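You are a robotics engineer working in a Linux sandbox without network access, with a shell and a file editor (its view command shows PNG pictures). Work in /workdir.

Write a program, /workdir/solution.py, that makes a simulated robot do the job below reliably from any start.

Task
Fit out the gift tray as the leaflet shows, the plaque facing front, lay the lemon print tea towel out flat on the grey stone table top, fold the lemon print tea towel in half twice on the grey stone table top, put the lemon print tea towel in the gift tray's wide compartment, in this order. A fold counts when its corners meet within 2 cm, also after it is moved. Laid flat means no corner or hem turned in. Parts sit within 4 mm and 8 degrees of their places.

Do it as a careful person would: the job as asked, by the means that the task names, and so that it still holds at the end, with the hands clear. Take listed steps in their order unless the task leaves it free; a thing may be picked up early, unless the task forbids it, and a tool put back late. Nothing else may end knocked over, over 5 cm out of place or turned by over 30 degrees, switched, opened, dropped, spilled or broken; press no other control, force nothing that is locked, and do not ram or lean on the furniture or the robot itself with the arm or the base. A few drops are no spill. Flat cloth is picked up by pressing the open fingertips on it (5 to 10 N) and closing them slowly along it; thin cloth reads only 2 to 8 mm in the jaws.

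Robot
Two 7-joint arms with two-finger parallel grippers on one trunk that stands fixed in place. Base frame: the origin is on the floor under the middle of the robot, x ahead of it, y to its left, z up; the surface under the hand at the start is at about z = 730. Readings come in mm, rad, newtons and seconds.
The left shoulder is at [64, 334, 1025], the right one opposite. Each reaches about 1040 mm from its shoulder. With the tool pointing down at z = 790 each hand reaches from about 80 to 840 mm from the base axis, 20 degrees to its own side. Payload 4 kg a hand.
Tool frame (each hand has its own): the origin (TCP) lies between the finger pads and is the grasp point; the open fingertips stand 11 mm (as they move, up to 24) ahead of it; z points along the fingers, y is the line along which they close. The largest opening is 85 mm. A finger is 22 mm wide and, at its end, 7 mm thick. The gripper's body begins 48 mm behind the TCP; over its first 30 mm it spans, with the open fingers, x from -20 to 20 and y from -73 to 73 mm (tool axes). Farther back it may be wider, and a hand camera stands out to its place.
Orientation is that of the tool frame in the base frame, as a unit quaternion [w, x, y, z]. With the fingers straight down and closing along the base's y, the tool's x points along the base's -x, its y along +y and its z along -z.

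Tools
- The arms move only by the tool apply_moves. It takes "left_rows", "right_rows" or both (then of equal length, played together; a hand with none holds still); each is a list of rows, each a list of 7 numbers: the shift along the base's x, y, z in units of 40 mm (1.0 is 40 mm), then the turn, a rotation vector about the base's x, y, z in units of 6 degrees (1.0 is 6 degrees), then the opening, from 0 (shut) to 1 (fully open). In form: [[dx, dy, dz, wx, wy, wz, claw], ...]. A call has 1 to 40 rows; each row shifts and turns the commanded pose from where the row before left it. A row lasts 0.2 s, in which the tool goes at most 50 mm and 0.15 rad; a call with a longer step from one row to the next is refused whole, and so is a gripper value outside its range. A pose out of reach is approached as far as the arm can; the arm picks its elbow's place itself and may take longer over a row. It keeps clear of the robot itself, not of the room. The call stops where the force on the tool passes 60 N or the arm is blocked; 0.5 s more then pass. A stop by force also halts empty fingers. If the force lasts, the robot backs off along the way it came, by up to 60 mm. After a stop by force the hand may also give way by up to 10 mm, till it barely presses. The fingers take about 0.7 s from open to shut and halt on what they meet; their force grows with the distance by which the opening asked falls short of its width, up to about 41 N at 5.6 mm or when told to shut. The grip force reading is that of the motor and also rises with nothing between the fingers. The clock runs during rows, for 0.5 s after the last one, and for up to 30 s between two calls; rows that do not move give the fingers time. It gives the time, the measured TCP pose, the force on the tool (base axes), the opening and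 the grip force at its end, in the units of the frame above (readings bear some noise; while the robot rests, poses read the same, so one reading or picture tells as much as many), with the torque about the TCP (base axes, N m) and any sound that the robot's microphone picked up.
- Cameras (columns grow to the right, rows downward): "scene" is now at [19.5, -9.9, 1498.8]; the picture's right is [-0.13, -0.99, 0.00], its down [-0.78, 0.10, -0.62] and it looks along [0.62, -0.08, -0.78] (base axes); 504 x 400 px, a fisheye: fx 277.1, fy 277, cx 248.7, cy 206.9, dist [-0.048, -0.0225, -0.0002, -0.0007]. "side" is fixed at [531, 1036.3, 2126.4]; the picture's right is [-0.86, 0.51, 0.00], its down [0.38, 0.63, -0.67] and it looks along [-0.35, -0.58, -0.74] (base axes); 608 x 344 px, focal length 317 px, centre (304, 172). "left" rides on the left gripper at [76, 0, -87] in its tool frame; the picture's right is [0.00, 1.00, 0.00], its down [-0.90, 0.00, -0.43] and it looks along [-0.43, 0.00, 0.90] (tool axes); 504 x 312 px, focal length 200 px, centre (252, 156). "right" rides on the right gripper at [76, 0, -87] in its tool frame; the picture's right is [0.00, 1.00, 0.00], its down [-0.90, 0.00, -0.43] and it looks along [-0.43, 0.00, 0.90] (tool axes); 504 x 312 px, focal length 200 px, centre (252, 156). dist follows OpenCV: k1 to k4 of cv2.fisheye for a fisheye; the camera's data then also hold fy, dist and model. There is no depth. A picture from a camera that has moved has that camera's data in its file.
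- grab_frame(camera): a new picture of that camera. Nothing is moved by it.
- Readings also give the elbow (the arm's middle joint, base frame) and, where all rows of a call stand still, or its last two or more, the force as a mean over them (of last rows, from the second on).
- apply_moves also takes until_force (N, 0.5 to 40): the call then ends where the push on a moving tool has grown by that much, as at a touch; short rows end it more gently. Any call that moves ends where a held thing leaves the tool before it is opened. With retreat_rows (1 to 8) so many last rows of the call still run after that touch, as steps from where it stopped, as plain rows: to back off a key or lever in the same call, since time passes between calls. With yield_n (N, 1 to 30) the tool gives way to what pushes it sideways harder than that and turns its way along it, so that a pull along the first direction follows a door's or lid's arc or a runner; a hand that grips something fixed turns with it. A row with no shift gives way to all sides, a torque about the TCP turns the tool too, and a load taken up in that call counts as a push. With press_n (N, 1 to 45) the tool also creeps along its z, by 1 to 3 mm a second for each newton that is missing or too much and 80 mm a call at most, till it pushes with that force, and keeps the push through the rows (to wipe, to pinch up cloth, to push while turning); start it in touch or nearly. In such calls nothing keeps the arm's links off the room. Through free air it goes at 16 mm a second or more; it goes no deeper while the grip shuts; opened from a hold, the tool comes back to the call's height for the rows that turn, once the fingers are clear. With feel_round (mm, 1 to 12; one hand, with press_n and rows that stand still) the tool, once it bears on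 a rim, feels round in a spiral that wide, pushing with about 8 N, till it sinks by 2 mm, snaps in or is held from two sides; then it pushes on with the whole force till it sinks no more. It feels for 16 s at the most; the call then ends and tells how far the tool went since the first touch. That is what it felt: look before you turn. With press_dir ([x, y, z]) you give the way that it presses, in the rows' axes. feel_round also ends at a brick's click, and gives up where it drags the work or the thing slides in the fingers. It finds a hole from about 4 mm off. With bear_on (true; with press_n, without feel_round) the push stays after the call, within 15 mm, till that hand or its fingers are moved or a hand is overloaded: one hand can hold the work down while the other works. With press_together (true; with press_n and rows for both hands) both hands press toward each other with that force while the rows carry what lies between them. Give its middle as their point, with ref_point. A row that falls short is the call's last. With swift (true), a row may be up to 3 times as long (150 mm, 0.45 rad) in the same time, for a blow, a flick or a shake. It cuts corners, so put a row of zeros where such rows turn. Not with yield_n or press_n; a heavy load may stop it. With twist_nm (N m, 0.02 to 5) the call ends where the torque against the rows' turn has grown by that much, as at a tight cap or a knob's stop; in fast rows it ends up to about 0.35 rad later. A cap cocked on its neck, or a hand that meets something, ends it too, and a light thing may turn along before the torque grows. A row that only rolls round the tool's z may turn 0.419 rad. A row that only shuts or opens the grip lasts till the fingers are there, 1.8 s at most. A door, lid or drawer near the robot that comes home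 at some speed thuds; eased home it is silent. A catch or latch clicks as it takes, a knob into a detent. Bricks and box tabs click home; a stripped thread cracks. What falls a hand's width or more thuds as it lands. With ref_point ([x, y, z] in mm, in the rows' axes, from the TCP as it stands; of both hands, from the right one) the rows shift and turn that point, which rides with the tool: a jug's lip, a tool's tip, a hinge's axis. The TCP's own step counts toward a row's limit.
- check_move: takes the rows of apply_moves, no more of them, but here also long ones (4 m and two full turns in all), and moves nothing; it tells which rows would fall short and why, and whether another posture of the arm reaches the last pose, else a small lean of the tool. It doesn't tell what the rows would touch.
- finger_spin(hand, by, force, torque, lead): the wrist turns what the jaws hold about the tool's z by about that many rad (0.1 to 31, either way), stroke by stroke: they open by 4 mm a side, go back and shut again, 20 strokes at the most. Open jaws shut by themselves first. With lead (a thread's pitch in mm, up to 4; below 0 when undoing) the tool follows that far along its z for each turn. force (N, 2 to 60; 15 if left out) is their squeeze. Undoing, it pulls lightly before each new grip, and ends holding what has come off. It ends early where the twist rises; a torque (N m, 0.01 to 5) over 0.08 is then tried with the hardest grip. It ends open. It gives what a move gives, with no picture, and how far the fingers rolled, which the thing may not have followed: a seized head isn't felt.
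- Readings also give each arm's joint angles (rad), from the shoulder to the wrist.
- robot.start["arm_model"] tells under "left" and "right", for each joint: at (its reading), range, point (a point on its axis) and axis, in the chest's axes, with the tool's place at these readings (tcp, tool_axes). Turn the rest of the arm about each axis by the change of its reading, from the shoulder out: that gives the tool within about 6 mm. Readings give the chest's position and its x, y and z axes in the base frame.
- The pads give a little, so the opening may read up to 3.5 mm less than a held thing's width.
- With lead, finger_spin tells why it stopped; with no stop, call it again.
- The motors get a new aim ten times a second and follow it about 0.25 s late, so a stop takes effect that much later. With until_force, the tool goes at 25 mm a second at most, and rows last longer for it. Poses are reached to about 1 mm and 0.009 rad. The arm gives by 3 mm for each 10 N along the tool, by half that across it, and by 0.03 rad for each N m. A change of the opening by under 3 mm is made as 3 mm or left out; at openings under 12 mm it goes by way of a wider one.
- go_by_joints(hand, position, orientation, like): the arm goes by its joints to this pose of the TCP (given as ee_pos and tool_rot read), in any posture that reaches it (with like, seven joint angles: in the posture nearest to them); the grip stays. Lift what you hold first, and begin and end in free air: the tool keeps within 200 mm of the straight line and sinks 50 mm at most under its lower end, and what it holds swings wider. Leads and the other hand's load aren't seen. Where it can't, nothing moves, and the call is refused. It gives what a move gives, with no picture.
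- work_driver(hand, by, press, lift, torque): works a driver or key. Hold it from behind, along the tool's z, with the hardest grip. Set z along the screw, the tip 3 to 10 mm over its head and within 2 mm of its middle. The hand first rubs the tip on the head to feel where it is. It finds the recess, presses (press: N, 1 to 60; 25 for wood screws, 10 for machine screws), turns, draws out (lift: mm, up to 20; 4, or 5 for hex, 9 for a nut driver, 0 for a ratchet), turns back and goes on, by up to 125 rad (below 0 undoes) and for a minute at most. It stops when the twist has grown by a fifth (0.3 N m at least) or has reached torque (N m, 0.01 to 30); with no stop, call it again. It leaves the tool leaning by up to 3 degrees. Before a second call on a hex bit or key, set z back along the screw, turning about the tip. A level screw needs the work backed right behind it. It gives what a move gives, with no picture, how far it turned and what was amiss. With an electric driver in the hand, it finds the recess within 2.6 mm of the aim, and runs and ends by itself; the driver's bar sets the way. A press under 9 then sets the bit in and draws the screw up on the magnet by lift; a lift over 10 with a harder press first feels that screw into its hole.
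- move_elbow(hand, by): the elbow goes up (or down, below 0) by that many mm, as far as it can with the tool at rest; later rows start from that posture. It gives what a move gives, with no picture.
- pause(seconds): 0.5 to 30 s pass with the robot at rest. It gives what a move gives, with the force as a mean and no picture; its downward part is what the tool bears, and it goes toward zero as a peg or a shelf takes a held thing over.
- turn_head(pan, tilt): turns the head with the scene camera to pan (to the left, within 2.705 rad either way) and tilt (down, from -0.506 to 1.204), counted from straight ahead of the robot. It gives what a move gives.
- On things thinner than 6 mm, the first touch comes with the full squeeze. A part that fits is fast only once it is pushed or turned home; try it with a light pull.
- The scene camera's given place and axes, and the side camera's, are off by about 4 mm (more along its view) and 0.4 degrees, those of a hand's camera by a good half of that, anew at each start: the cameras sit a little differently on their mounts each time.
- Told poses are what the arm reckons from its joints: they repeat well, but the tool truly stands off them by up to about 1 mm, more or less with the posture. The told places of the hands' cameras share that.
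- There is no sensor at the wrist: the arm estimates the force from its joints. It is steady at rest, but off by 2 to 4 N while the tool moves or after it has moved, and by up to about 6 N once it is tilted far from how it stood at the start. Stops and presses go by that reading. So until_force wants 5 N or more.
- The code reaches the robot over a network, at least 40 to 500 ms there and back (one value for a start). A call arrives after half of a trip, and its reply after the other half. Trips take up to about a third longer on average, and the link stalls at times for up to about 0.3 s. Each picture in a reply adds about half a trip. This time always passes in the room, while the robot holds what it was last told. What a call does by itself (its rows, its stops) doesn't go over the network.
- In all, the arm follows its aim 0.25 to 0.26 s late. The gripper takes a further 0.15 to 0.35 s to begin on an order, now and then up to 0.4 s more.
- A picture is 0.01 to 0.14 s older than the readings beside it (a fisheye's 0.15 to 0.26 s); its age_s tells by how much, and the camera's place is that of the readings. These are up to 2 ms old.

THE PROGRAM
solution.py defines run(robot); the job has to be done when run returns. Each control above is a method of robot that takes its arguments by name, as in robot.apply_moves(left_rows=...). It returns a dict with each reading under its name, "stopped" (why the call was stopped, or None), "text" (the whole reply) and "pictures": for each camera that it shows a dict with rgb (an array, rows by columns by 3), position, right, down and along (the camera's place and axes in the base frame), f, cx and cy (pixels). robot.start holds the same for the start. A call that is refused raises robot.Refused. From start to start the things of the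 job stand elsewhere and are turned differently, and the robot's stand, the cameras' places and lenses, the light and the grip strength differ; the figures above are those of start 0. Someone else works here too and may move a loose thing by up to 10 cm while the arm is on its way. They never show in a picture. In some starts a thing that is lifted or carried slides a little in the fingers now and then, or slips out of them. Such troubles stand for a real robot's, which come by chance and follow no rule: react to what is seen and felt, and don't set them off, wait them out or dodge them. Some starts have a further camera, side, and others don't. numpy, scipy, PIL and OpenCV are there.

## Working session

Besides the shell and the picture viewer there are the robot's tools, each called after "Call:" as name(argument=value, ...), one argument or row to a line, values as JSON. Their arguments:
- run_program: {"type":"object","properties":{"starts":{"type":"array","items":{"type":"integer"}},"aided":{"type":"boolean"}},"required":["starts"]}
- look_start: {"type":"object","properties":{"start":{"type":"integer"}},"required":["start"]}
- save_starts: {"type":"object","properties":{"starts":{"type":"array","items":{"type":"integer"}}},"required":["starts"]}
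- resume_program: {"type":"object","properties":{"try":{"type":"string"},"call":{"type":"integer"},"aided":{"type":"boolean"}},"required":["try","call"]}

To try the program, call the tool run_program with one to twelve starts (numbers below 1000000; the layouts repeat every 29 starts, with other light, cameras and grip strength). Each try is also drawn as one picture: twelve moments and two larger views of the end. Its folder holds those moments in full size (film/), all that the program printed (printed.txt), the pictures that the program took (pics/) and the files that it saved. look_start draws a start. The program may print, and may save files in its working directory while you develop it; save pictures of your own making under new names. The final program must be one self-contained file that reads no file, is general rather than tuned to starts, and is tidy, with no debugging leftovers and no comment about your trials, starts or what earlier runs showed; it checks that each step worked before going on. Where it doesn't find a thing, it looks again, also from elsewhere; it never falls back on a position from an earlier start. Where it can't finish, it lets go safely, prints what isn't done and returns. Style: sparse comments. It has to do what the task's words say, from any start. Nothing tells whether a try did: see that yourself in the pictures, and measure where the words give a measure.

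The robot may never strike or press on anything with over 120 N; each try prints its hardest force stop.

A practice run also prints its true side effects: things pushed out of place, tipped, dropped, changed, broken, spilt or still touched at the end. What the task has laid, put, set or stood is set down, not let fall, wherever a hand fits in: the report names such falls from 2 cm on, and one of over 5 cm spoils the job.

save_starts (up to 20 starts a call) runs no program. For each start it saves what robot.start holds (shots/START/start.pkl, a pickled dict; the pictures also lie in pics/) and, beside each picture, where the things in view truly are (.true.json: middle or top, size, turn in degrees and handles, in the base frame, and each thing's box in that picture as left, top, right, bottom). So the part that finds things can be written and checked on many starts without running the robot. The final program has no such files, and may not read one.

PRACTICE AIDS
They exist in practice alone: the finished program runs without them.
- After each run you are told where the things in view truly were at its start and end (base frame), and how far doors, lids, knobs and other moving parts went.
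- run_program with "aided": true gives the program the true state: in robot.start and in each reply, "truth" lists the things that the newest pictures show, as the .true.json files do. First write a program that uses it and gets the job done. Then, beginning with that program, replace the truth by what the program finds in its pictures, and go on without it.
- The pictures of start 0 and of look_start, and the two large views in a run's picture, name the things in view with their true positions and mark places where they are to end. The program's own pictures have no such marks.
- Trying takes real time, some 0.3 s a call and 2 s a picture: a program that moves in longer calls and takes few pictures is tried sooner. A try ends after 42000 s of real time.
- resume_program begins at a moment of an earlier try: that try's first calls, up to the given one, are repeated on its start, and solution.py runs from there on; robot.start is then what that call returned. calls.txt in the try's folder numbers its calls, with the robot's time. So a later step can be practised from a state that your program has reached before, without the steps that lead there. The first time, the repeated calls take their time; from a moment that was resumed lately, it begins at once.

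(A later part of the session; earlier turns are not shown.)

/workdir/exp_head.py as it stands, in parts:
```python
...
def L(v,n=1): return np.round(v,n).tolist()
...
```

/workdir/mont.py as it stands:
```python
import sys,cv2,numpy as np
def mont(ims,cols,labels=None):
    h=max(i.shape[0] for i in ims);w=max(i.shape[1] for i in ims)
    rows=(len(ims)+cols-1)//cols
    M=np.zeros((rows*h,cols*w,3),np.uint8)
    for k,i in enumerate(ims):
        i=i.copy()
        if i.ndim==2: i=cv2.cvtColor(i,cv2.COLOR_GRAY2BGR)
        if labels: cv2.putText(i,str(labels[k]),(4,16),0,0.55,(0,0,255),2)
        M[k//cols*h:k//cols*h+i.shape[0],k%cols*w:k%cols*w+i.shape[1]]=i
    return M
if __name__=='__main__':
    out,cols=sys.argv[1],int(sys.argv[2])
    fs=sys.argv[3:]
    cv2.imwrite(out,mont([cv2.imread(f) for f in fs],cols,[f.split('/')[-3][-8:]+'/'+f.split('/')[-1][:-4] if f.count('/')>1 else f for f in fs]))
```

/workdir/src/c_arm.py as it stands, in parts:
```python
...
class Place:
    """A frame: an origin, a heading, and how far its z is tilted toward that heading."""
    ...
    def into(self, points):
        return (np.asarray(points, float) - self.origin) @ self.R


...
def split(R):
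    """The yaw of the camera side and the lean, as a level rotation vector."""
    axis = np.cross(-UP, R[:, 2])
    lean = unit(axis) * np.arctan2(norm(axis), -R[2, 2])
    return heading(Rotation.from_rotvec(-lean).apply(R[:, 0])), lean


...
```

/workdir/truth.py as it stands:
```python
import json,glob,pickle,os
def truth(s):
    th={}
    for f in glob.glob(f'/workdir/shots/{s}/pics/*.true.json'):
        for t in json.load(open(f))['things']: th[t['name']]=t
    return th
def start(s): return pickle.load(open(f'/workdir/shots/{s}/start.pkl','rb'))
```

```bash
cd /workdir && cat lg.py cm.py; python lg.py 023
```

```text
import sys,glob,re
for d in sorted(glob.glob('runs/'+sys.argv[1]+'*'),key=lambda d:int(d.split('start')[1].split('_')[0])):
    if len(sys.argv)>2 and d.split('start')[1] not in sys.argv[2:]: continue
    t=open(d+'/out.txt').read().split('TOWEL')[-1]
    t=re.sub(r' t=\d+ r=\d+ \[\[.*?\]\] ([\d.]+) \S+ \S+',r' o\1',t)
    t=re.sub(r"\n  ! (\d+) \[.(.{1,70}).*",r' !\1 \2',t)
    t=re.sub(r'\n +',' | ',t).replace('pinch ','').replace('right ','R').replace('left ','L').replace(', ',',').replace('carried ','').replace('span ','').replace('0.','.').replace('  ',' ')
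    t=re.sub(r'/\d\d\b','',t).replace(' | ','|').replace(' c=',' c')
    print('==',d[5:],t[:2600])
import sys,glob,cv2,numpy as np
from mont import mont
run,scale,cols=sys.argv[1],float(sys.argv[2]),int(sys.argv[3]); ims=[];lab=[]
for s in sys.argv[4:]:
    s,_,sel=s.partition(':')
    fs=sorted(glob.glob(f'runs/{run}_start{s}/cloth_*.png'))
    if sel: fs=[f for f in fs if int(f[-6:-4]) in eval('['+sel+']')]
    for k in range(len(fs) if sel else -(-len(fs)//cols)*cols):
        im=cv2.imread(fs[k]) if k<len(fs) else np.zeros((400,407,3),np.uint8)
        ims.append(cv2.resize(im,None,fx=scale,fy=scale,interpolation=cv2.INTER_AREA)); lab.append(f'{s}/{fs[k][-6:-4]}' if k<len(fs) else '')
cv2.imwrite('v/b.png',mont(ims,cols,lab))
== 023_start89 |slid board seen [-2.8,-9.5,.2] 452 -6 F 3 
S1r a=.32 n=0 c201 o.31|open|R4.0|[3.6] |[3.6] 
S2r a=.36 n=0 c212 o.33|R5.2/4|[2.0] 
S3l a=.30 n=0 c220 o.26|L2.4|[2.4,2.0] 243|[2.4,2.0] 342 taut|[2.4,2.0] 337 
S4r a=.36 n=0 c230 o.42
S5r a=.43 n=1 c238 o.43|R6.4/6|L.0
S6l a=.34 n=1 c249 o.41|L4.4/5|shake away [1,0]|[2.8,3.6] 244|[2.8,3.6] 299 taut|[2.8,3.6] 294 
S7r a=.52 n=1 c260 o.52|R8.8|L5.2/5|shake away [1,0]|[3.2,7.6] 253|[3.2,4.8] 290 taut|[3.2,4.8] 285 
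S8r a=.51 n=1 c274 o.51
SPREAD False 260|slid tray seen [1.5,-.4,.5] 524 -41 F 8|slid tray seen [2.3,-1.6,2.2] 524 39 F 4 

== 023_start92 |slid board seen [-3.0,1.1,.6] 444 22 F 3 
S1r a=.30 n=0 c197 o.28|open|R5.3/7|[4.8] |[4.8] 
S2r a=.29 n=0 c208 o.28|R8.8|[3.6] 
S3l a=.29 n=0 c216 o.24|L4.4|[4.1,3.6] 196|[4.8,3.6] 301 taut|[4.4,3.6] 296 
S4r a=.24 n=0 c226 o.27
S5r a=.30 n=0 c233 o.3|open|R5.3/5|[4.8] |[4.8] 
S6r a=.21 n=0 c243 o.19|R13.6|[4.1] 
S7l a=.25 n=1 c250 o.23|L4.1/7|[3.6,4.4] 244|[3.6,4.4] 391 taut|[3.6,4.4] 386 
S8r a=.39 n=0 c260 o.44
S9r a=.46 n=0 c269 o.46|open|R6.0/8|[4.8] |[4.8] 
S10r a=.26 n=0 c279 o.23|R8.0|[6.0] 
S11l a=.25 n=0 c287 o.22|L9.2|[6.5,3.6] 226|[3.2,3.6] 377 taut|[3.2,3.6] 372 
S12r a=.19 n=0 c298 o.23
S13r a=.25 n=0 c305 o.26
SPREAD False 339|slid tray seen [1.4,-.4,-.3] 429 -72 F 4 
n.py",line 2142,in run|try: f(robot)|~^^^^^^^|File "solution.py",line 2270,in run|g.shift_tray(g.serving_place()); g.shift_tray(tray); return|~~~~~~~~~~~~^^^^^^|File "solution.py",line 1478,in shift_tray|self.find_tray()|~~~~~~~~~~~~~~^^|File "solution.py",line 880,in find_tray|raise Trouble("the tray is not to be seen")
<run_path>.Trouble: the tray is not to be seen


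== 023_start96 |slid board seen [-2.6,6.7,.7] 421 -7 F 2 
S1r a=.35 n=1 c243 o.36|open|R2.8|[2.8] 
S2l a=.38 n=0 c251 o.3|L4.8/5|[3.6,2.8] 292|[4.0,2.8] 423|[3.6,2.8] 421 
S3r a=.49 n=2 c263 o.55|R2.0|shake away [0,1]|[3.6,2.0] 286|[3.6,2.0] 299 taut|[3.6,2.0] 294 
S4r a=.74 n=2 c275 o.76|R2.4|L6.0/8|shake toward [0,1]|[6.0,2.4] 264|[5.6,2.4] 298 taut|[3.6,2.4] 293 
S5r a=.82 n=2 c291 o.84|R2.0|L4.8/5|shake away [0,1]|[3.2,2.0] 277|[3.2,2.0] 301 taut|[3.2,2.0] 296 
S6r a=.89 n=2 c307 o.89|R2.4|L2.4|shake away [0,1]|[2.4,2.4] 293|[2.4,2.4] 311 taut|[2.4,2.4] 306 
S7r a=.86 n=2 c321 o.87|R2.4|L8.4|shake toward [0,1]|[5.2,2.4] 284|[4.4,2.4] 305 taut|[3.6,2.4] 300 
S8r a=.89 n=2 c338 o.91|R2.0|L2.8|shake away [0,1]|[2.8,2.0] 300|[2.8,2.0] 318 taut|[2.8,2.0] 313 
S9r a=.91 n=3 c354 o.92
SPREAD False 330|R2.4 L2.8/7|[2.8,2.4] 266 
HANG c363 o.08|[2.8,2.4] 266 
LAID c366 o.49
S10r a=.49 n=2 c375 o.51
FOLD1 [318. 229.] [7,14,303,306,308,311]|R3.6/4 L12.8|SNAP 74 {'step': 0} 382|[12.8,3.6] 176 
HANG c386 o.14|[12.8,4.0] 176 
LAID c389 o.3
S11r a=.32 n=2 c396 o.32
FOLD2 [24. 256.] [22,138,143,148,152,169]|slid tray seen [3.9,-3.7,1.7] 229 -7 F 4 
S12r a=.32 n=2 c414 o.32|R4.8/5 L6.0/8|SNAP 38 {'step': 4.5} 421|[2.4,3.2] 168 
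HANG c426 o.16|[2.4,3.2] 168 
LAID c429 o.23
END c435 o.25
TRAY True [30,55,113,140,141,164]|slid tray seen [2.6,-.8,-.1] 230 5 F 2|slid board seen [-3.4,8.2,.6] 426 7 F 6 
HOME c461 o.25

== 023_start97 |slid board seen [-1.5,4.2,.4] 417 -6 F 7 
S1r a=.30 n=0 c235 o.29|open|R4.8/5|[2.8] |[2.8] 
S2r a=.30 n=0 c246 o.28|R4.4|[3.6] 
S3l a=.32 n=0 c253 o.24|L6.4/7|[3.6,3.6] 216|[3.6,4.0] 361 taut|[3.6,4.0] 356 
S4r a=.37 n=2 c263 o.43|R4.4/4|shake away [0,1]|[3.6,2.4] 296|[3.6,2.4] 337 taut|[3.6,2.4] 332 
S5r a=.47 n=2 c276 o.48|open|R2.4|[2.4] 
S6l a=.39 n=0 c283 o.42|L2.8/6|[2.8,2.4] 279|[2.8,2.4] 422 taut|[2.8,2.4] 417 
S7r a=.46 n=2 c293 o.53
S8r a=.55 n=2 c301 o.55|R3.2|L2.0|shake away [1,0]|[2.0,3.2] 303|[2.0,3.2] 325 taut|[2.0,3.2] 320 
S9r a=.55 n=2 c318 o.56|R4.4|L2.4|shake away [1,0]|[2.4,4.0] 300|[2.4,4.0] 323 taut|[2.4,4.0] 318 
S10r a=.68 n=2 c332 o.69
SPREAD False 306|slid tray seen [1.3,-.3,.2] 229 10 F 4|slid tray seen [1.0,-.6,.1] 227 -11 F 4 

== 023_start99 |slid board seen [4.4,-9.5,-.6] 443 0 F 2 
S1r a=.32 n=1 c204 o.3|open|R11.3|[1.7] 
S2l a=.28 n=1 c211 o.26|L11.6|[6.7,2.0] 192|[6.7,2.0] 282 taut|[6.7,2.0] 277 
S3r a=.28 n=2 c222 o.32
S4r a=.35 n=1 c230 o.36|open|R2.3|[2.0] 
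S5l a=.32 n=0 c237 o.27|L8.1/5|[2.3,2.0] 306|[2.3,2.0] 423|[2.3,2.0] 421 
S6r a=.47 n=2 c249 o.54
S7r a=.54 n=2 c256 o.56|R3.5|L6.7|shake away [1,0]|[2.0,3.2] 284|[2.0,3.2] 308 taut|[2.0,3.2] 303 
S8r a=.65 n=1 c271 o.67|open|R2.3|[2.3] 
S9l a=.15 n=0 c277 o.22|L5.2/8|[4.9,2.3] 189|[4.1,2.3] 368 taut|[4.1,2.3] 363 
S10r a=.44 n=1 c288 o.5
S11r a=.51 n=2 c295 o.52|R4.1|L3.5/6|shake away [1,1]|[3.5,3.2] 299|[3.5,3.5] 342|[3.5,3.5] 340 
S12r a=.91 n=2 c310 o.93|R3.5/7|L2.9/5|shake toward [1,0]|[2.9,3.2] 309|[3.5,3.2] 347|[3.5,3.2] 345 
S13r a=.94 n=3 c327 o.96
SPREAD False 362|R3.2/4 L2.9/5|[2.9,3.2] 260 
HANG c336 o.08|[2.9,3.2] 260 
LAID c339 o.49
S14r a=.50 n=2 c349 o.5
FOLD1 [318. 231.] [10,33,283,291,308,316]|R3.2 L13.9|SNAP 74 {'step': 0} 356|R4.1|SNAP 46 {'step': 0} 362|[13.6,4.1] 181 
HANG c366 o.13|[13.6,4.1] 181 
LAID c369 o.26
S15r a=.28 n=1 c374 o.28
FOLD2 [189. 24.] [38,84,135,135,141,150]|slid tray seen [1.2,-.7,.3] 466 -98 F 3 
S16r a=.28 n=1 c393 o.28|R6.1 L3.2/5|SNAP 55 {'step': 0} 401|L2.9/6|SNAP 55 {'step': 0} 407|L2.9/8|SNAP 66 {'step': 4.5} 413
END c422 o.25
TRAY False [37,86,127,136,138,147]|slid tray seen [3.7,-1.9,2.3] 466 95 F 5|slid board seen [5.9,-15.4,-.9] 422 1 F 3 
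HOME c448 o.19

== 023_start101 |slid board seen [-.6,-.2,.3] 426 -1 F 3 
S1r a=.30 n=1 c178 o.3|open|R4.0/7|[3.2] 
S2l a=.35 n=0 c185 o.26|L3.2|[3.2,3.2] 236|[3.2,4.4] 431|[3.2,4.0] 429 
S3r a=.58 n=1 c196 o.65|R2.0|shake away [0,1]|[3.2,2.0] 303|[3.2,2.0] 313 taut|[3.2,2.0] 308 
S4r a=.82 n=1 c212 o.83|R2.4|L3.2|shake away [0,1]|[3.2,2.0] 302|[3.2,2.4] 328 taut|[3.2,2.4] 323 
S5r a=.90 n=2 c230 o.92|R2.4|L6.0/4|shake away [1,1]|[2.8,2.4] 317|[2.8,2.4] 336|[2.8,2.4] 334 
S6r a=.89 n=3 c247 o.9|R2.4|L2.8|shake away [1,1]|[2.4,2.4] 308|[2.4,2.4] 330 taut|[2.4,2.4] 325 
S7r a=.88 n=2 c263 o.88|R2.4|L2.4|shake away [1,1]|[2.4,2.4] 307|[2.4,2.4] 340|[2.4,2.4] 338 
S8r a=.93 n=3 c279 o.94|R2.4|L2.4|shake away [1,1]|[2.4,2.4] 325|[2.4,2.4] 339|[2.4,2.4] 337 
S9r a=.91 n=3 c296 o.93|R2.4|L2.8|shake away [1,1]|[2.4,2.4] 324|[2.4,2.4] 339|[2.4,2.4] 337 
S10r a=.90 n=1 c312 o.91
SPREAD False 400|R6.0 L3.2/4|[2.8,6.0] 259 
HANG c321 o.07|[2.8,6.4] 259 
LAID c324 o.5
S11r a=.50 n=2 c331 o.51
FOLD1 [336. 241.] [49,61,248,277,309,337]|R2.4 L2.8/7|SNAP 46 {'step': 0} 341|R2.4 L11.2|SNAP 74 {'step': 0} 350|R4.4/6|SNAP 85 {'step': 0} 356|[3.6,4.0] 189 
HANG c360 o.09|[3.6,4.0] 189 
LAID c363 o.26
S12r a=.30 n=1 c368 o.3
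FOLD2 [18. 263.] [23,44,65,70,83,86]|slid tray seen [.8,.0,.3] 383 -89 F 6 
S13r a=.29 n=1 c386 o.3|R5.6/6 L5.6|SNAP 66 {'step': 4.5} 393|[4.0,3.6] 195 
HANG c398 o.08|[4.4,3.6] 195 
LAID c401 o.22
END c407 o.27
TRAY True [31,43,47,64,88,94]|slid tray seen [8.1,-1.0,5.3] 393 83 F 8|slid board seen [-.7,.9,.4] 424 0 F 5 
HOME c437 o.26

== 023_start102 |slid board seen [-2.5,2.9,.6] 415 16 F 2 
S1r a=.30 n=0 c215 o.31|open|R6.2/4|[3.5] |[3.5] 
S2r a=.26 n=0 c226 o.22|R2.3|[2.3] 
S3l a=.29 n=1 c234 o.33|L2.3|[2.0,2.3] 220|[2.0,2.3] 360 taut|[2.0,2.3] 355 
S4r a=.64 n=1 c244 o.68
S5r a=.70 n=1 c251 o.71|R4.7/4|L2.3|shake away [0,1]|[2.3,2.3] 302|[2.3,2.3] 317 taut|[2.3,2.3] 312 
S6r a=.85 n=1 c270 o.86|open|R6.6/3 !274 stopped in row 5 (Rhand): the held thing Lthe tool; the comma|carry failed a thing slips out of the fingers|[.0] |put_down Slipped: a thing slips out of the fingers
S7r a=.87 n=0 c283 o.87|open|R2.0|[1.2] |[1.2] 
S8r a=.35 n=1 c294 o.31|R9.8|[3.5] 
S9l a=.16 n=1 c301 o.25|L5.9/3|[3.1,3.5] 147|[3.1,3.5] 283 taut|[3.1,3.1] 278 
S10r a=.50 n=1 c311 o.54
S11r a=.56 n=1 c318 o.56|R5.1/3|L5.1/4|shake away [0,1]|[2.3,2.3] 268|[2.3,2.3] 308 taut|[2.3,2.3] 303 
S12r a=.87 n=2 c336 o.86|R2.7|L2.3|shake toward [1,0]|[2.3,2.7] 315|[2.3,2.7] 336|[2.3,2.7] 334 
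S13r a=.96 n=2 c352 o.95
SPREAD False 392|R2.3 L2.3|[2.3,2.3] 282 
HANG c361 o.08|[2.3,2.3] 282 
LAID c364 o.52
S14r a=.52 n=1 c373 o.52
FOLD1 [33. 246.] [27,61,245,272,306,333]|R4.7/2 L2.3|SNAP 46 {'step': 0} 382|L5.9/6|SNAP 74 {'step': 0} 388|[3.1,2.7] 190 
HANG c392 o.1|[3.1,3.1] 190 
LAID c395 o.26
S15r a=.28 n=1 c400 o.27
FOLD2 [174. 249.] [12,27,36,130,140,145]|slid tray seen [.9,-.7,.2] 490 -72 F 3 
S16r a=.28 n=1 c424 o.27|R9.4 L6.2/4|SNAP 55 {'step': 0} 432|[2.7,9.0] 184 
HANG c437 o.12|[2.7,9.0] 184 
LAID c440 o.21
END c445 o.25
TRAY True [4,83,88,90,94,98]|slid tray seen [2.4,1.7,-.4] 486 72 F 5|slid board seen [-3.7,4.8,.7] 419 -17 F 3 
HOME c480 o.25

== 023_start103 |slid board seen [-1.6,-4.8,.0] 412 -22 F 3 
S1r a=.28 n=0 c187 o.29|open|R7.2/6|[3.6] |[3.6] 
S2r a=.30 n=1 c197 o.29|R6.0|[2.4] 
S3l a=.20 n=2 c203 o.24|L2.8/7|[2.8,2.4] 207|[2.8,2.4] 414|[2.8,3.6] 412 
S4r a=.37 n=2 c214 o.41
S5r a=.43 n=2 c222 o.44|R7.6/6|L2.4|shake away [1,0]|[2.4,6.0] 262|[2.4,2.8] 343 taut|[2.4,2.8] 338 
S6r a=.79 n=3 c239 o.8|open|R5.2/2|[2.4] 
S7l a=.29 n=0 c246 o.3|L6.8/4|[2.8,2.4] 298|[2.8,2.8] 422|[2.8,2.8] 420 
S8r a=.46 n=1 c256 o.52|R2.4|shake away [0,1]|[2.8,2.4] 319|[2.8,2.4] 342|[2.8,2.4] 340 
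S9r a=.96 n=3 c270 o.96|R2.4|L2.4|shake toward [1,1]|[2.4,2.4] 323|[2.4,2.4] 338|[2.4,2.4] 336 
S10r a=.96 n=3 c286 o.94|R2.4|L6.0/2|shake away [1,1]|[2.4,2.4] 318|[2.4,2.4] 338|[2.4,2.4] 336 
S11r a=.96 n=3 c303 o.97|R5.6/3|L2.4|shake toward [1,1]|[2.4,2.4] 318|[2.8,2.8] 345|[2.8,2.8] 343 
S12r a=.97 n=3 c319 o.97
SPREAD False 394|R2.4 L2.8/8|[2.8,2.4] 277 
HANG c329 o.07|[2.8,2.4] 277 
LAID c332 o.49
S13r a=.50 n=2 c340 o.51
FOLD1 [318. 231.] [10,24,290,293,305,309]|R4.8 L3.6|SNAP 46 {'step': 0} 348|[3.6,4.4] 186 
HANG c352 o.09|[3.6,4.8] 186 
LAID c355 o.25
S14r a=.26 n=1 c360 o.27
FOLD2 [168. 24.] [8,12,14,25,36,38]|slid tray seen [1.0,.1,-.3] 410 18 F 3 
tion.py",line 2142,in run|try: f(robot)|~^^^^^^^|File "solution.py",line 2282,in run|g.shift_tray(g.serving_place()); cloth=g.view_bed(g.fold_place().origin,300)|~~~~~~~~~~~~^^^^^^^^^^^^^^^^^^^|File "solution.py",line 1478,in shift_tray|self.find_tray()|~~~~~~~~~~~~~~^^|File "solution.py",line 880,in find_tray|raise Trouble("the tray is not to be seen")
<run_path>.Trouble: the tray is not to be seen


== 023_start106 |slid board seen [11.8,5.1,-.4] 429 -9 F 3 
S1r a=.28 n=0 c230 o.26|open|R3.5|[3.2] |[3.2] 
S2r a=.30 n=0 c241 o.29|R7.0|[4.5] 
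S3l a=.07 n=0 c247 o.19|L2.9|[2.9,4.5] 142|[2.9,3.8] 317 taut|[2.9,3.8] 312 
S4r a=.17 n=0 c258 o.22
S5r a=.24 n=0 c266 o.25|open|R3.5|[3.2] |[3.2] 
S6r a=.26 n=1 c276 o.26|R1.9|[1.9] 
S7l a=.16 n=0 c283 o.21|L3.2|[2.9,1.9] 194|[2.9,1.9] 332 taut|[2.9,1.9] 327 
S8r a=.21 n=1 c293 o.27
S9r a=.28 n=1 c301 o.28
SPREAD False 228|slid tray seen [1.3,.2,-.1] 517 -70 F 4 
n.py",line 2142,in run|try: f(robot)|~^^^^^^^|File "solution.py",line 2270,in run|g.shift_tray(g.serving_place()); g.shift_tray(tray); return|~~~~~~~~~~~~^^^^^^|File "solution.py",line 1478,in shift_tray|self.find_tray()|~~~~~~~~~~~~~~^^|File "solution.py",line 880,in find_tray|raise Trouble("the tray is not to be seen")
<run_path>.Trouble: the tray is not to be seen


== 023_start108 |slid board seen [2.5,3.6,-.1] 430 3 F 3 
S1r a=.31 n=0 c221 o.32|open|R4.8/7|[3.6] |[3.6] 
S2r a=.35 n=0 c231 o.33|R4.0/9|[3.2] 
S3l a=.25 n=1 c237 o.26|L3.2/6|[2.8,3.2] 191|[3.2,3.6] 392 taut|[3.2,3.6] 387 
S4r a=.57 n=1 c250 o.62
S5r a=.62 n=1 c258 o.64|R9.6|L2.4|shake away [1,0]|[2.4,2.4] 291|[2.4,2.0] 325 taut|[2.4,2.0] 320 
S6r a=.95 n=3 c275 o.94|R2.8/8|L2.4/8|shake toward [1,1]|[2.4,2.8] 327|[2.4,2.8] 336|[2.4,2.8] 334 
S7r a=.94 n=2 c291 o.93|R2.8/4|L4.8/5|shake away [1,1]|[3.2,2.8] 320|[3.2,3.2] 334 taut|[3.2,3.2] 329 
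S8r a=.96 n=4 [299,413,280,441] [3,6,6,4] hem=1.00 c307 o.95|R2.8/6|L2.8/7|shake toward [1,1]|[2.4,2.8] 324|[2.4,2.8] 342|[2.8,2.8] 340 
S9r a=.94 n=3 c323 o.93|R2.8/6|L2.8/4|shake away [1,1]|[2.8,2.8] 325|[3.6,3.2] 348|[3.2,2.8] 346 
S10r a=.93 n=2 c340 o.92
SPREAD False 409|R3.2/6 L2.8|[2.8,2.8] 278 
HANG c349 o.08|[2.8,3.2] 278 
LAID c352 o.5
S11r a=.51 n=2 c361 o.51
FOLD1 [321. 233.] [5,26,296,300,312,317]|R3.2/7 L4.4/8|SNAP 74 {'step': 0} 369|R3.2/3|SNAP 46 {'step': 0} 375|R3.2|SNAP 85 {'step': 0} 381|R3.2|SNAP 60 {'step': 0} 387
S12r a=.44 n=2 c398 o.45
FOLD2 [298. 238.] [9,48,248,255,291,298]|slid tray seen [-.3,.4,.1] 215 10 F 2 
S13r a=.44 n=2 c418 o.45|R1.0 L3.2|SNAP 66 {'step': 4.5} 426|L3.2|SNAP 66 {'step': 4.5} 434|L3.6|SNAP 55 {'step': 0} 440|[3.6,4.4] 167 
HANG c445 o.15|[3.6,4.4] 167 
LAID c448 o.21
END c453 o.24
TRAY True [4,28,73,74,76,77]|slid tray seen [-.3,-.4,.4] 212 -9 F 4|slid board seen [5.0,2.3,-.8] 430 -2 F 4 
HOME c480 o.25

== 023_start111 |slid board seen [.9,-6.4,-.6] 442 1 F 3|slid board seen [.6,-7.5,-.2] 221 0 F 2 
S1r a=.31 n=0 c147 o.31|open|R7.6|[5.2] |[5.2] 
S2r a=.42 n=0 c158 o.4|R5.2/6|[2.3] 
S3l a=.28 n=0 c166 o.28|L5.2|[5.2,2.3] 239|[5.6,2.3] 330 taut|[5.2,2.3] 325 
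S4r a=.28 n=1 c176 o.29
S5r a=.32 n=2 c184 o.32|open|R6.5/3|[2.0] 
S6l a=.26 n=0 c191 o.27|L6.8/5|[5.9,2.0] 182|[6.5,2.0] 341 taut|[6.5,2.0] 336 
S7r a=.58 n=2 c201 o.61|R4.0/3|shake away [0,1]|[4.0,2.3] 268|[4.3,2.3] 289 taut|[4.3,2.3] 284 
S8r a=.78 n=2 c215 o.76|R2.3|L5.6/5|shake away [0,1]|[3.2,2.3] 244|[3.2,2.3] 271 taut|[3.2,2.3] 266 
S9r a=.76 n=2 c233 o.76
SPREAD False 288|slid tray seen [.8,-.3,.3] 536 -81 F 3|slid tray seen [.8,.2,.4] 540 78 F 3 

== 023_start114 |slid board seen [1.8,-.9,.3] 430 7 F 4 
S1r a=.31 n=0 c315 o.3|open|R6.5/5|[2.1] |[2.1] 
S2r a=.29 n=0 c325 o.28|R2.3|[2.3] 
S3l a=.32 n=1 c332 o.26|L2.3|[2.3,2.3] 213|[2.3,2.3] 401 taut|[2.3,2.3] 396 
S4r a=.50 n=1 c342 o.57
S5r a=.60 n=3 c350 o.61|open|R4.4/2|[2.3] 
S6l a=.36 n=2 c357 o.35|L6.0/3|[2.9,2.3] 279|[2.9,2.3] 423|[2.9,2.3] 421 
S7r a=.44 n=2 c368 o.49
S8r a=.54 n=1 c378 o.54
SPREAD False 201|slid tray seen [.5,.4,-.3] 278 -80 F 3|slid tray seen [3.2,1.0,-.4] 278 80 F 4 
```

```bash
cd /workdir && python cm.py 023 0.8 5 101:5,6,7,8,9 103:8,9,10,11,12 108:6,7,8,9,10 96:5,6,7,8,9
```

```text
(no output)
```

View /workdir/v/b.png

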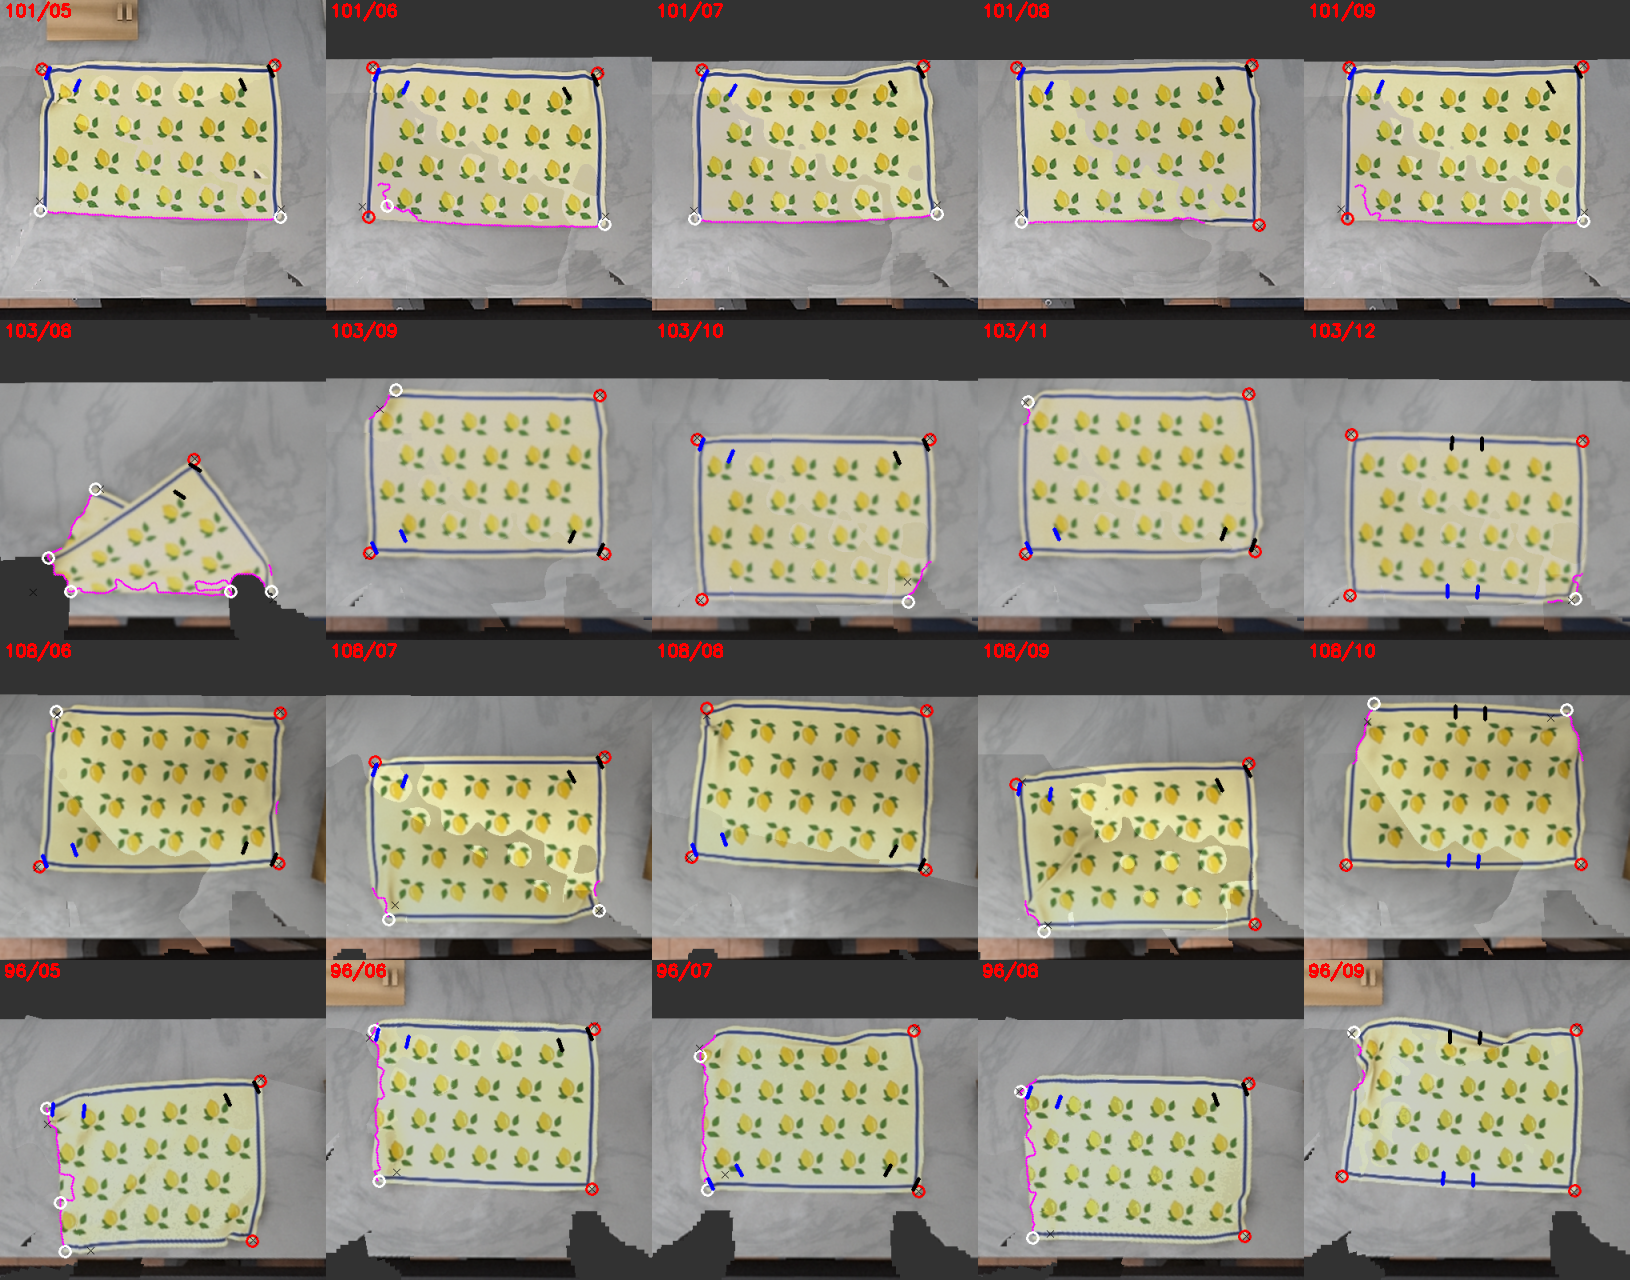

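```bash
cd /workdir && cat > tc.py <<'E'
import pickle,sys,glob
from lib import *
d=glob.glob('runs/'+sys.argv[1]+'*')[0]; L=pickle.load(open(d+'/log.pkl','rb'))
st=[e[2]['state'] for e in L if 'state' in e[2]][0]; T=Place(*st['table']); print('run_out',st['run_out'],T.into(st['bed'][0]).round())
def tip(r,h):
    w,x,y,z=r[h+'_tool_rot']; return T.into(np.array(r[h+'_ee_pos'])+23*Rotation.from_quat([x,y,z,w]).as_matrix()[:,2])
f=lambda p:'%d,%d,%d'%tuple(np.round(p))
for sel in sys.argv[2:]:
  a,b=map(int,sel.split('-'))
  for i,(n,A,r,t) in enumerate(L[a-1:b],a):
    o=[o for o in r.get('truth') or [] if 'towel' in o['name']]
    if n=='apply_moves' and o: print(i,r['time'],'L',f(tip(r,'left')),'R',f(tip(r,'right')),'|',*[f(p) for p in T.into(o[0]['own_corners'])],[k[:5] for k in A if 'rows' not in k])
E
python tc.py 023_start101 237-243 270-275; python tc.py 023_start103 277-282 293-299;  python tc.py 023_start108 331-336
```

```text
run_out 235.0 [245. 230.   0.]
237 559.9 L 402,399,3 R 403,83,3 | 422,74,1 418,415,1 182,468,1 171,13,1 ['press', 'press']
238 565.0 L 17,387,341 R 19,72,346 | 34,72,326 32,391,321 10,455,106 5,17,96 []
239 566.5 L 18,397,341 R 19,62,345 | 34,62,325 32,400,321 4,462,103 -2,17,93 ['until']
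240 571.2 L 398,396,7 R 397,63,5 | 417,52,1 415,406,1 171,465,1 153,10,1 []
241 574.4 L 407,420,0 R 409,39,1 | 426,20,1 433,448,1 171,465,1 154,10,1 ['press', 'press']
242 575.9 L 406,421,89 R 409,39,90 | 426,20,1 433,447,4 171,465,1 154,10,1 []
243 578.4 L 305,570,300 R 409,39,91 | 426,20,1 433,447,4 171,465,1 154,10,1 []
270 656.3 L 17,383,340 R 20,76,346 | 33,80,326 34,389,323 13,450,94 40,16,96 []
271 658.1 L 18,398,339 R 20,61,345 | 32,67,326 35,404,322 3,450,91 31,10,93 ['until']
272 662.9 L 396,397,3 R 398,62,6 | 417,51,1 417,408,1 155,444,1 133,-8,1 []
273 665.6 L 408,422,-1 R 410,38,-1 | 438,12,1 436,457,4 159,454,1 134,3,1 ['press', 'press']
274 667.2 L 406,423,88 R 409,37,88 | 440,16,1 435,457,6 159,454,1 134,3,1 []
275 669.8 L 304,570,298 R 409,37,88 | 440,16,1 435,457,6 159,454,1 134,3,1 []
run_out 230.0 [240. 240.   0.]
277 618.5 L 460,402,344 R 460,77,345 | 481,37,94 468,451,116 447,405,326 449,77,324 []
278 619.8 L 459,408,343 R 460,71,345 | 483,33,94 465,455,114 446,412,325 450,71,324 ['until']
279 624.9 L 67,408,4 R 68,72,6 | 338,25,1 339,462,4 49,419,1 67,65,1 []
280 627.5 L 56,431,2 R 56,48,4 | 338,24,1 338,461,5 34,455,1 68,67,1 ['press', 'press']
281 628.9 L 56,433,92 R 57,48,94 | 338,24,1 338,461,5 34,455,3 68,67,1 []
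282 631.9 L 300,581,300 R 56,48,94 | 338,24,1 338,461,5 34,455,3 68,67,1 []
293 662.0 L 307,401,2 R 303,83,3 | 315,76,1 322,416,1 38,456,1 72,65,1 ['press', 'press']
294 666.1 L 18,399,342 R 20,81,346 | 34,85,326 33,401,321 25,441,89 6,26,110 []
295 667.4 L 18,409,342 R 21,71,345 | 35,74,326 33,409,321 -8,445,86 6,22,108 ['until']
296 672.0 L 387,407,4 R 389,71,5 | 392,71,1 392,414,1 117,453,1 135,23,14 []
297 674.5 L 398,432,0 R 399,47,0 | 422,30,1 404,450,5 117,453,1 130,22,14 ['press', 'press']
298 675.9 L 397,431,90 R 399,47,91 | 422,30,1 404,450,5 117,453,1 130,22,14 []
299 678.3 L 299,579,300 R 399,47,90 | 422,30,1 404,450,5 117,453,1 130,22,14 []
run_out 235.0 [245.  70.   0.]
331 835.4 L 18,232,341 R 19,-92,345 | 15,269,106 18,-139,103 39,-91,326 35,239,341 []
332 837.4 L 18,242,342 R 20,-102,346 | 9,269,99 6,-146,102 40,-100,327 35,249,340 ['until']
333 842.3 L 397,241,4 R 397,-100,6 | 130,296,1 135,-152,3 403,-84,1 406,258,5 []
334 845.2 L 408,266,0 R 409,-125,1 | 130,296,1 137,-150,3 414,-88,1 403,262,7 ['press', 'press']
335 847.0 L 408,267,89 R 409,-126,92 | 135,293,1 137,-151,4 414,-94,1 405,250,12 []
336 849.7 L 304,412,299 R 409,-126,91 | 135,293,1 137,-151,4 414,-94,1 405,250,12 []
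```

```bash
cd /workdir && python cm.py 023 0.66 6 89:1,2,3,5,6,7 92:2,3,5,6,7,9 106:2,3,5,6,7,9 111:2,3,5,6,7,8 99:1,2,4,5,7,8
```

```text
(no output)
```

View /workdir/v/b.png

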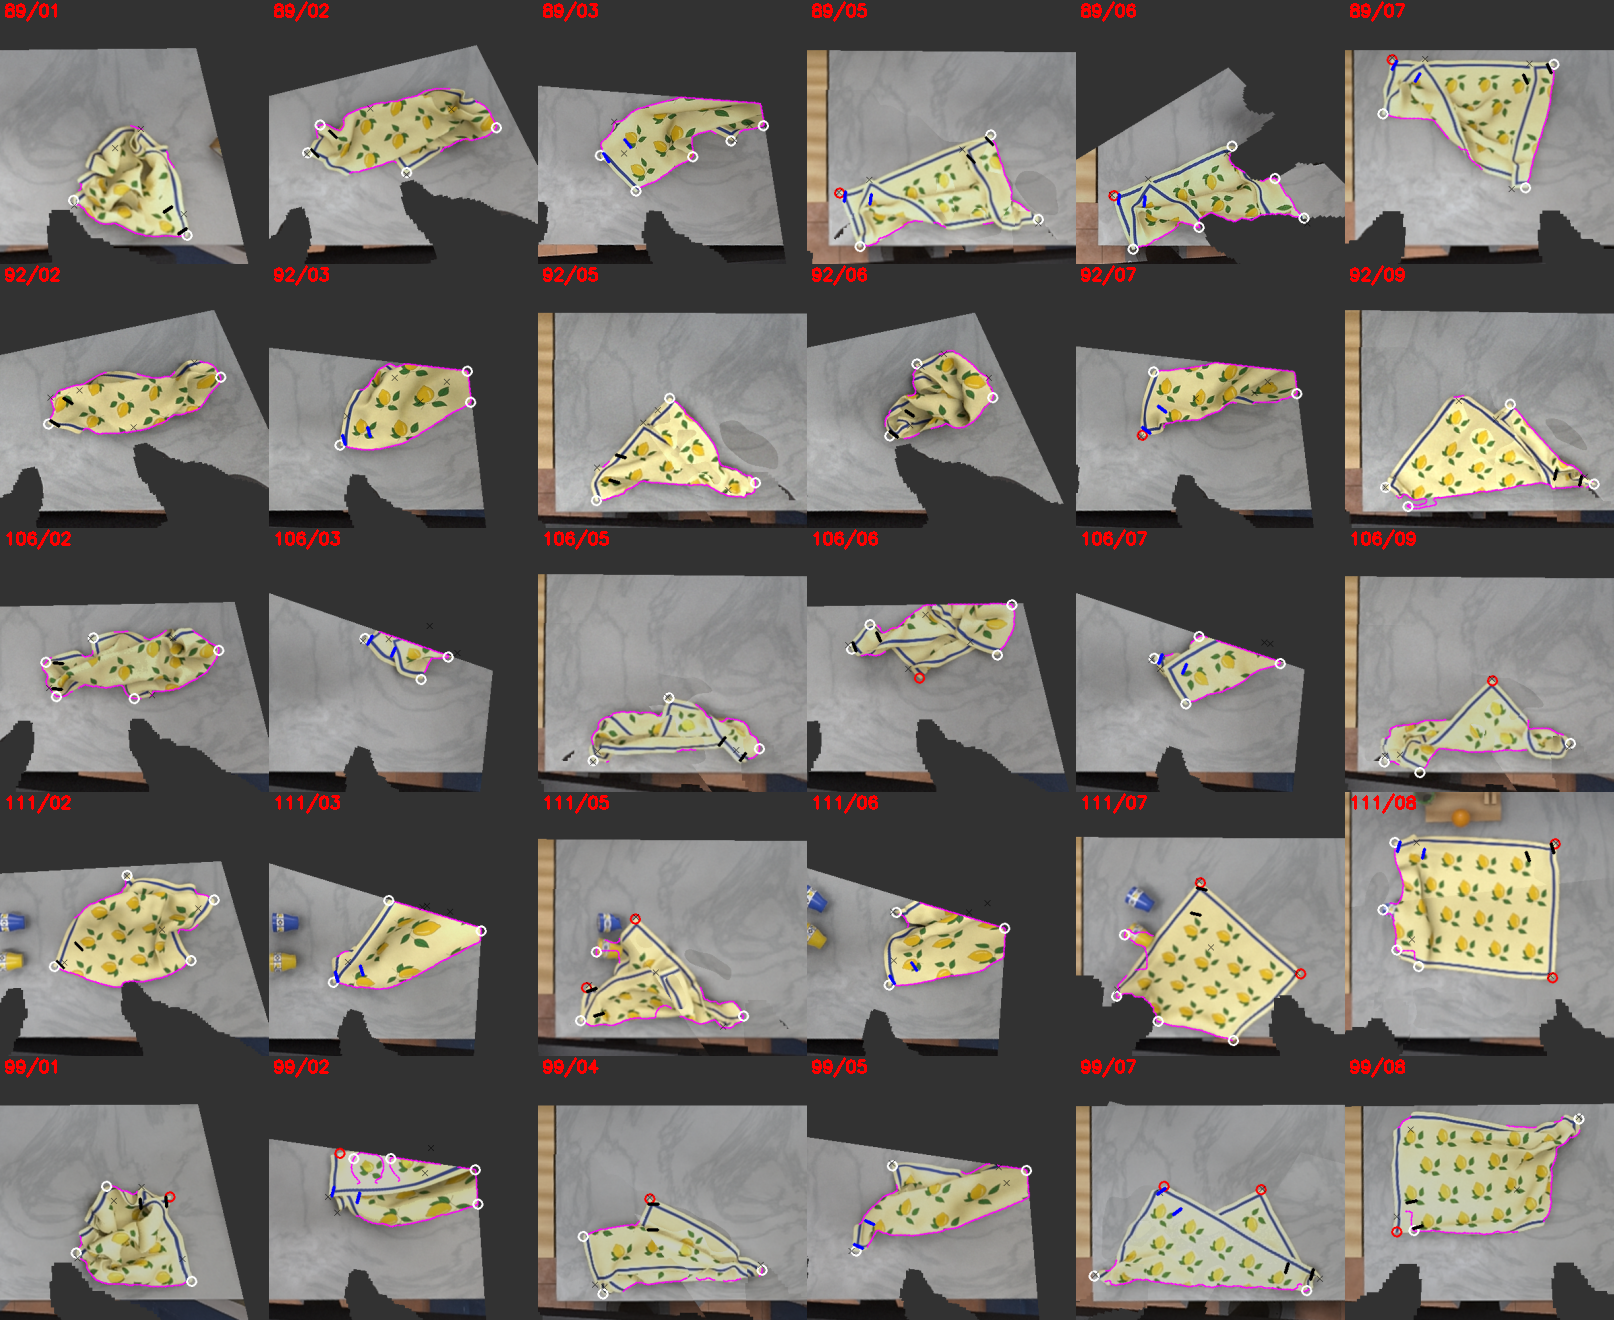

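```bash
cd /workdir && cat hv.py cp.py | head -40; python cm.py 023 0.66 6 96:10,11 99:14,15 101:11,12 102:14,15 103:13,14 108:11,12
```

```text
"""hv.py RUN cols scale start:k,k : pictures at the k-th HANG/LAID events (scene hang, scene laid, right laid)"""
import sys,re
from lib import *
ims=[];lab=[]; sc=float(sys.argv[3])
for a in sys.argv[4:]:
    s,sel=a.split(':'); d=glob.glob(f'runs/{sys.argv[1]}_start{s}*')[0]; L=pickle.load(open(d+'/log.pkl','rb'))
    fs=sorted([f for f in glob.glob(d+'/pics/*.png') if not os.path.basename(f).startswith('000')],key=lambda f:int(os.path.basename(f).split('_')[0]))
    idx=[i+1 for i,e in enumerate(L) if e[0]=='grab_frame']; H=[int(c) for c in re.findall(r'HANG c=(\d+)',open(d+'/out.txt').read())]
    for k in eval('['+sel+']'):
        j=idx.index(H[k])
        for f in fs[j:j+3]:
            im=cv2.imread(f); h,w=im.shape[:2]
            if 'scene' in f: im=im[h//2-62:h//2+62,w//2-80:w//2+80]
            else: im=im[:,51:453]
            ims.append(cv2.resize(im,(int(400*sc),int(310*sc)),interpolation=cv2.INTER_CUBIC)); lab.append(f'{s}/{k}')
cv2.imwrite('v/a.png',mont(ims,int(sys.argv[2]),lab))
"""cp.py RUN cols scale start:call,call : the last picture at or before these calls"""
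import sys
from lib import *
ims=[];lab=[]; sc=float(sys.argv[3])
for a in sys.argv[4:]:
    s,sel=a.split(':'); d=glob.glob(f'runs/{sys.argv[1]}_start{s}*')[0]; L=pickle.load(open(d+'/log.pkl','rb'))
    fs=sorted([f for f in glob.glob(d+'/pics/*.png') if not os.path.basename(f).startswith('000')],key=lambda f:int(os.path.basename(f).split('_')[0]))
    idx=np.array([i+1 for i,e in enumerate(L) if e[0]=='grab_frame'])
    for c in eval('['+sel+']'):
        j=np.flatnonzero(idx<=c)[-1]; ims.append(cv2.resize(cv2.imread(fs[j]),(int(504*sc),int(312*sc)),interpolation=cv2.INTER_AREA)); lab.append(f'{s}/c{idx[j]}')
cv2.imwrite('v/a.png',mont(ims,int(sys.argv[2]),lab))
```

View /workdir/v/b.png

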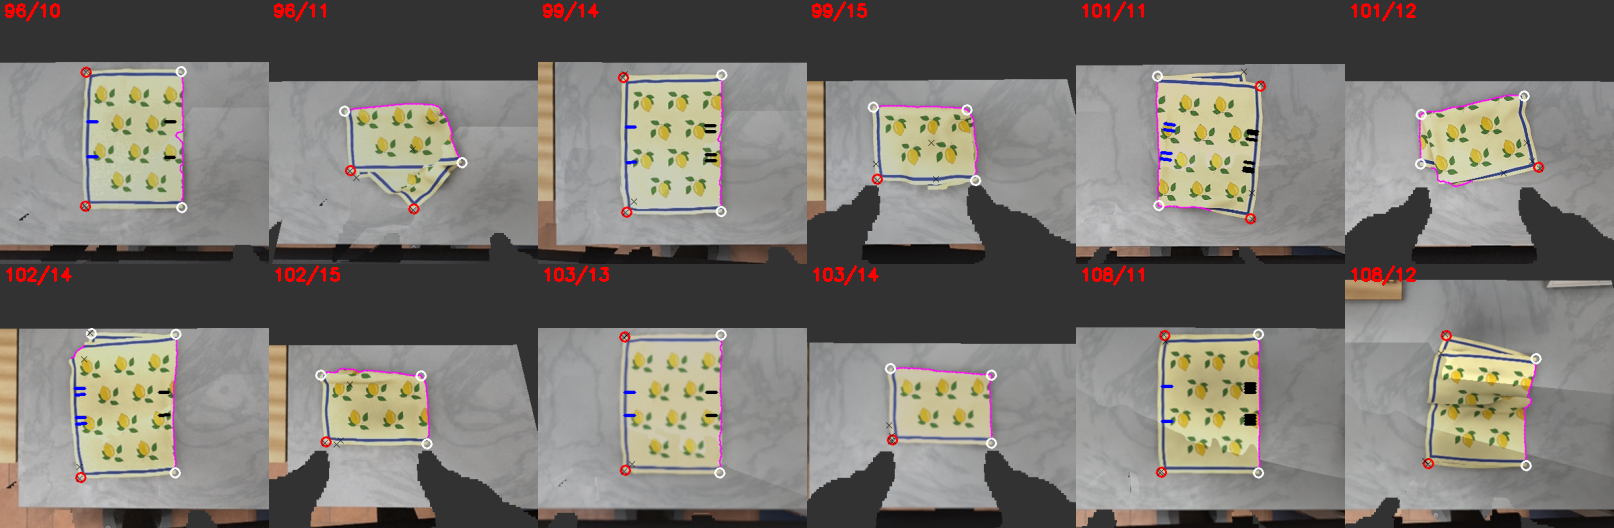

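```bash
cd /workdir && cat > cz.py <<'E'
"""cz.py RUN cols scale start:call,call : zoom on the fingertips in the last picture at or before these calls"""
import sys
from lib import *
ims=[];lab=[]; sc=float(sys.argv[3])
for a in sys.argv[4:]:
    s,sel=a.split(':'); d=glob.glob(f'runs/{sys.argv[1]}_start{s}*')[0]; L=pickle.load(open(d+'/log.pkl','rb'))
    fs=sorted([f for f in glob.glob(d+'/pics/*.png') if not os.path.basename(f).startswith('000')],key=lambda f:int(os.path.basename(f).split('_')[0]))
    idx=np.array([i+1 for i,e in enumerate(L) if e[0]=='grab_frame']); fs=fs[-len(idx):]
    for c in eval('['+sel+']'):
        j=np.flatnonzero(idx<=c)[-1]; ims.append(cv2.resize(cv2.imread(fs[j])[120:290,142:362],None,fx=sc,fy=sc,interpolation=cv2.INTER_CUBIC)); lab.append(f'{s}/c{idx[j]} {fs[j].split("_")[-1][0]}')
cv2.imwrite('v/a.png',mont(ims,int(sys.argv[2]),lab))
E
python cz.py 023 4 1.8 96:381,382,420,421 103:347,348 101:392,393 102:381,382,431,432
```

```text
(no output)
```

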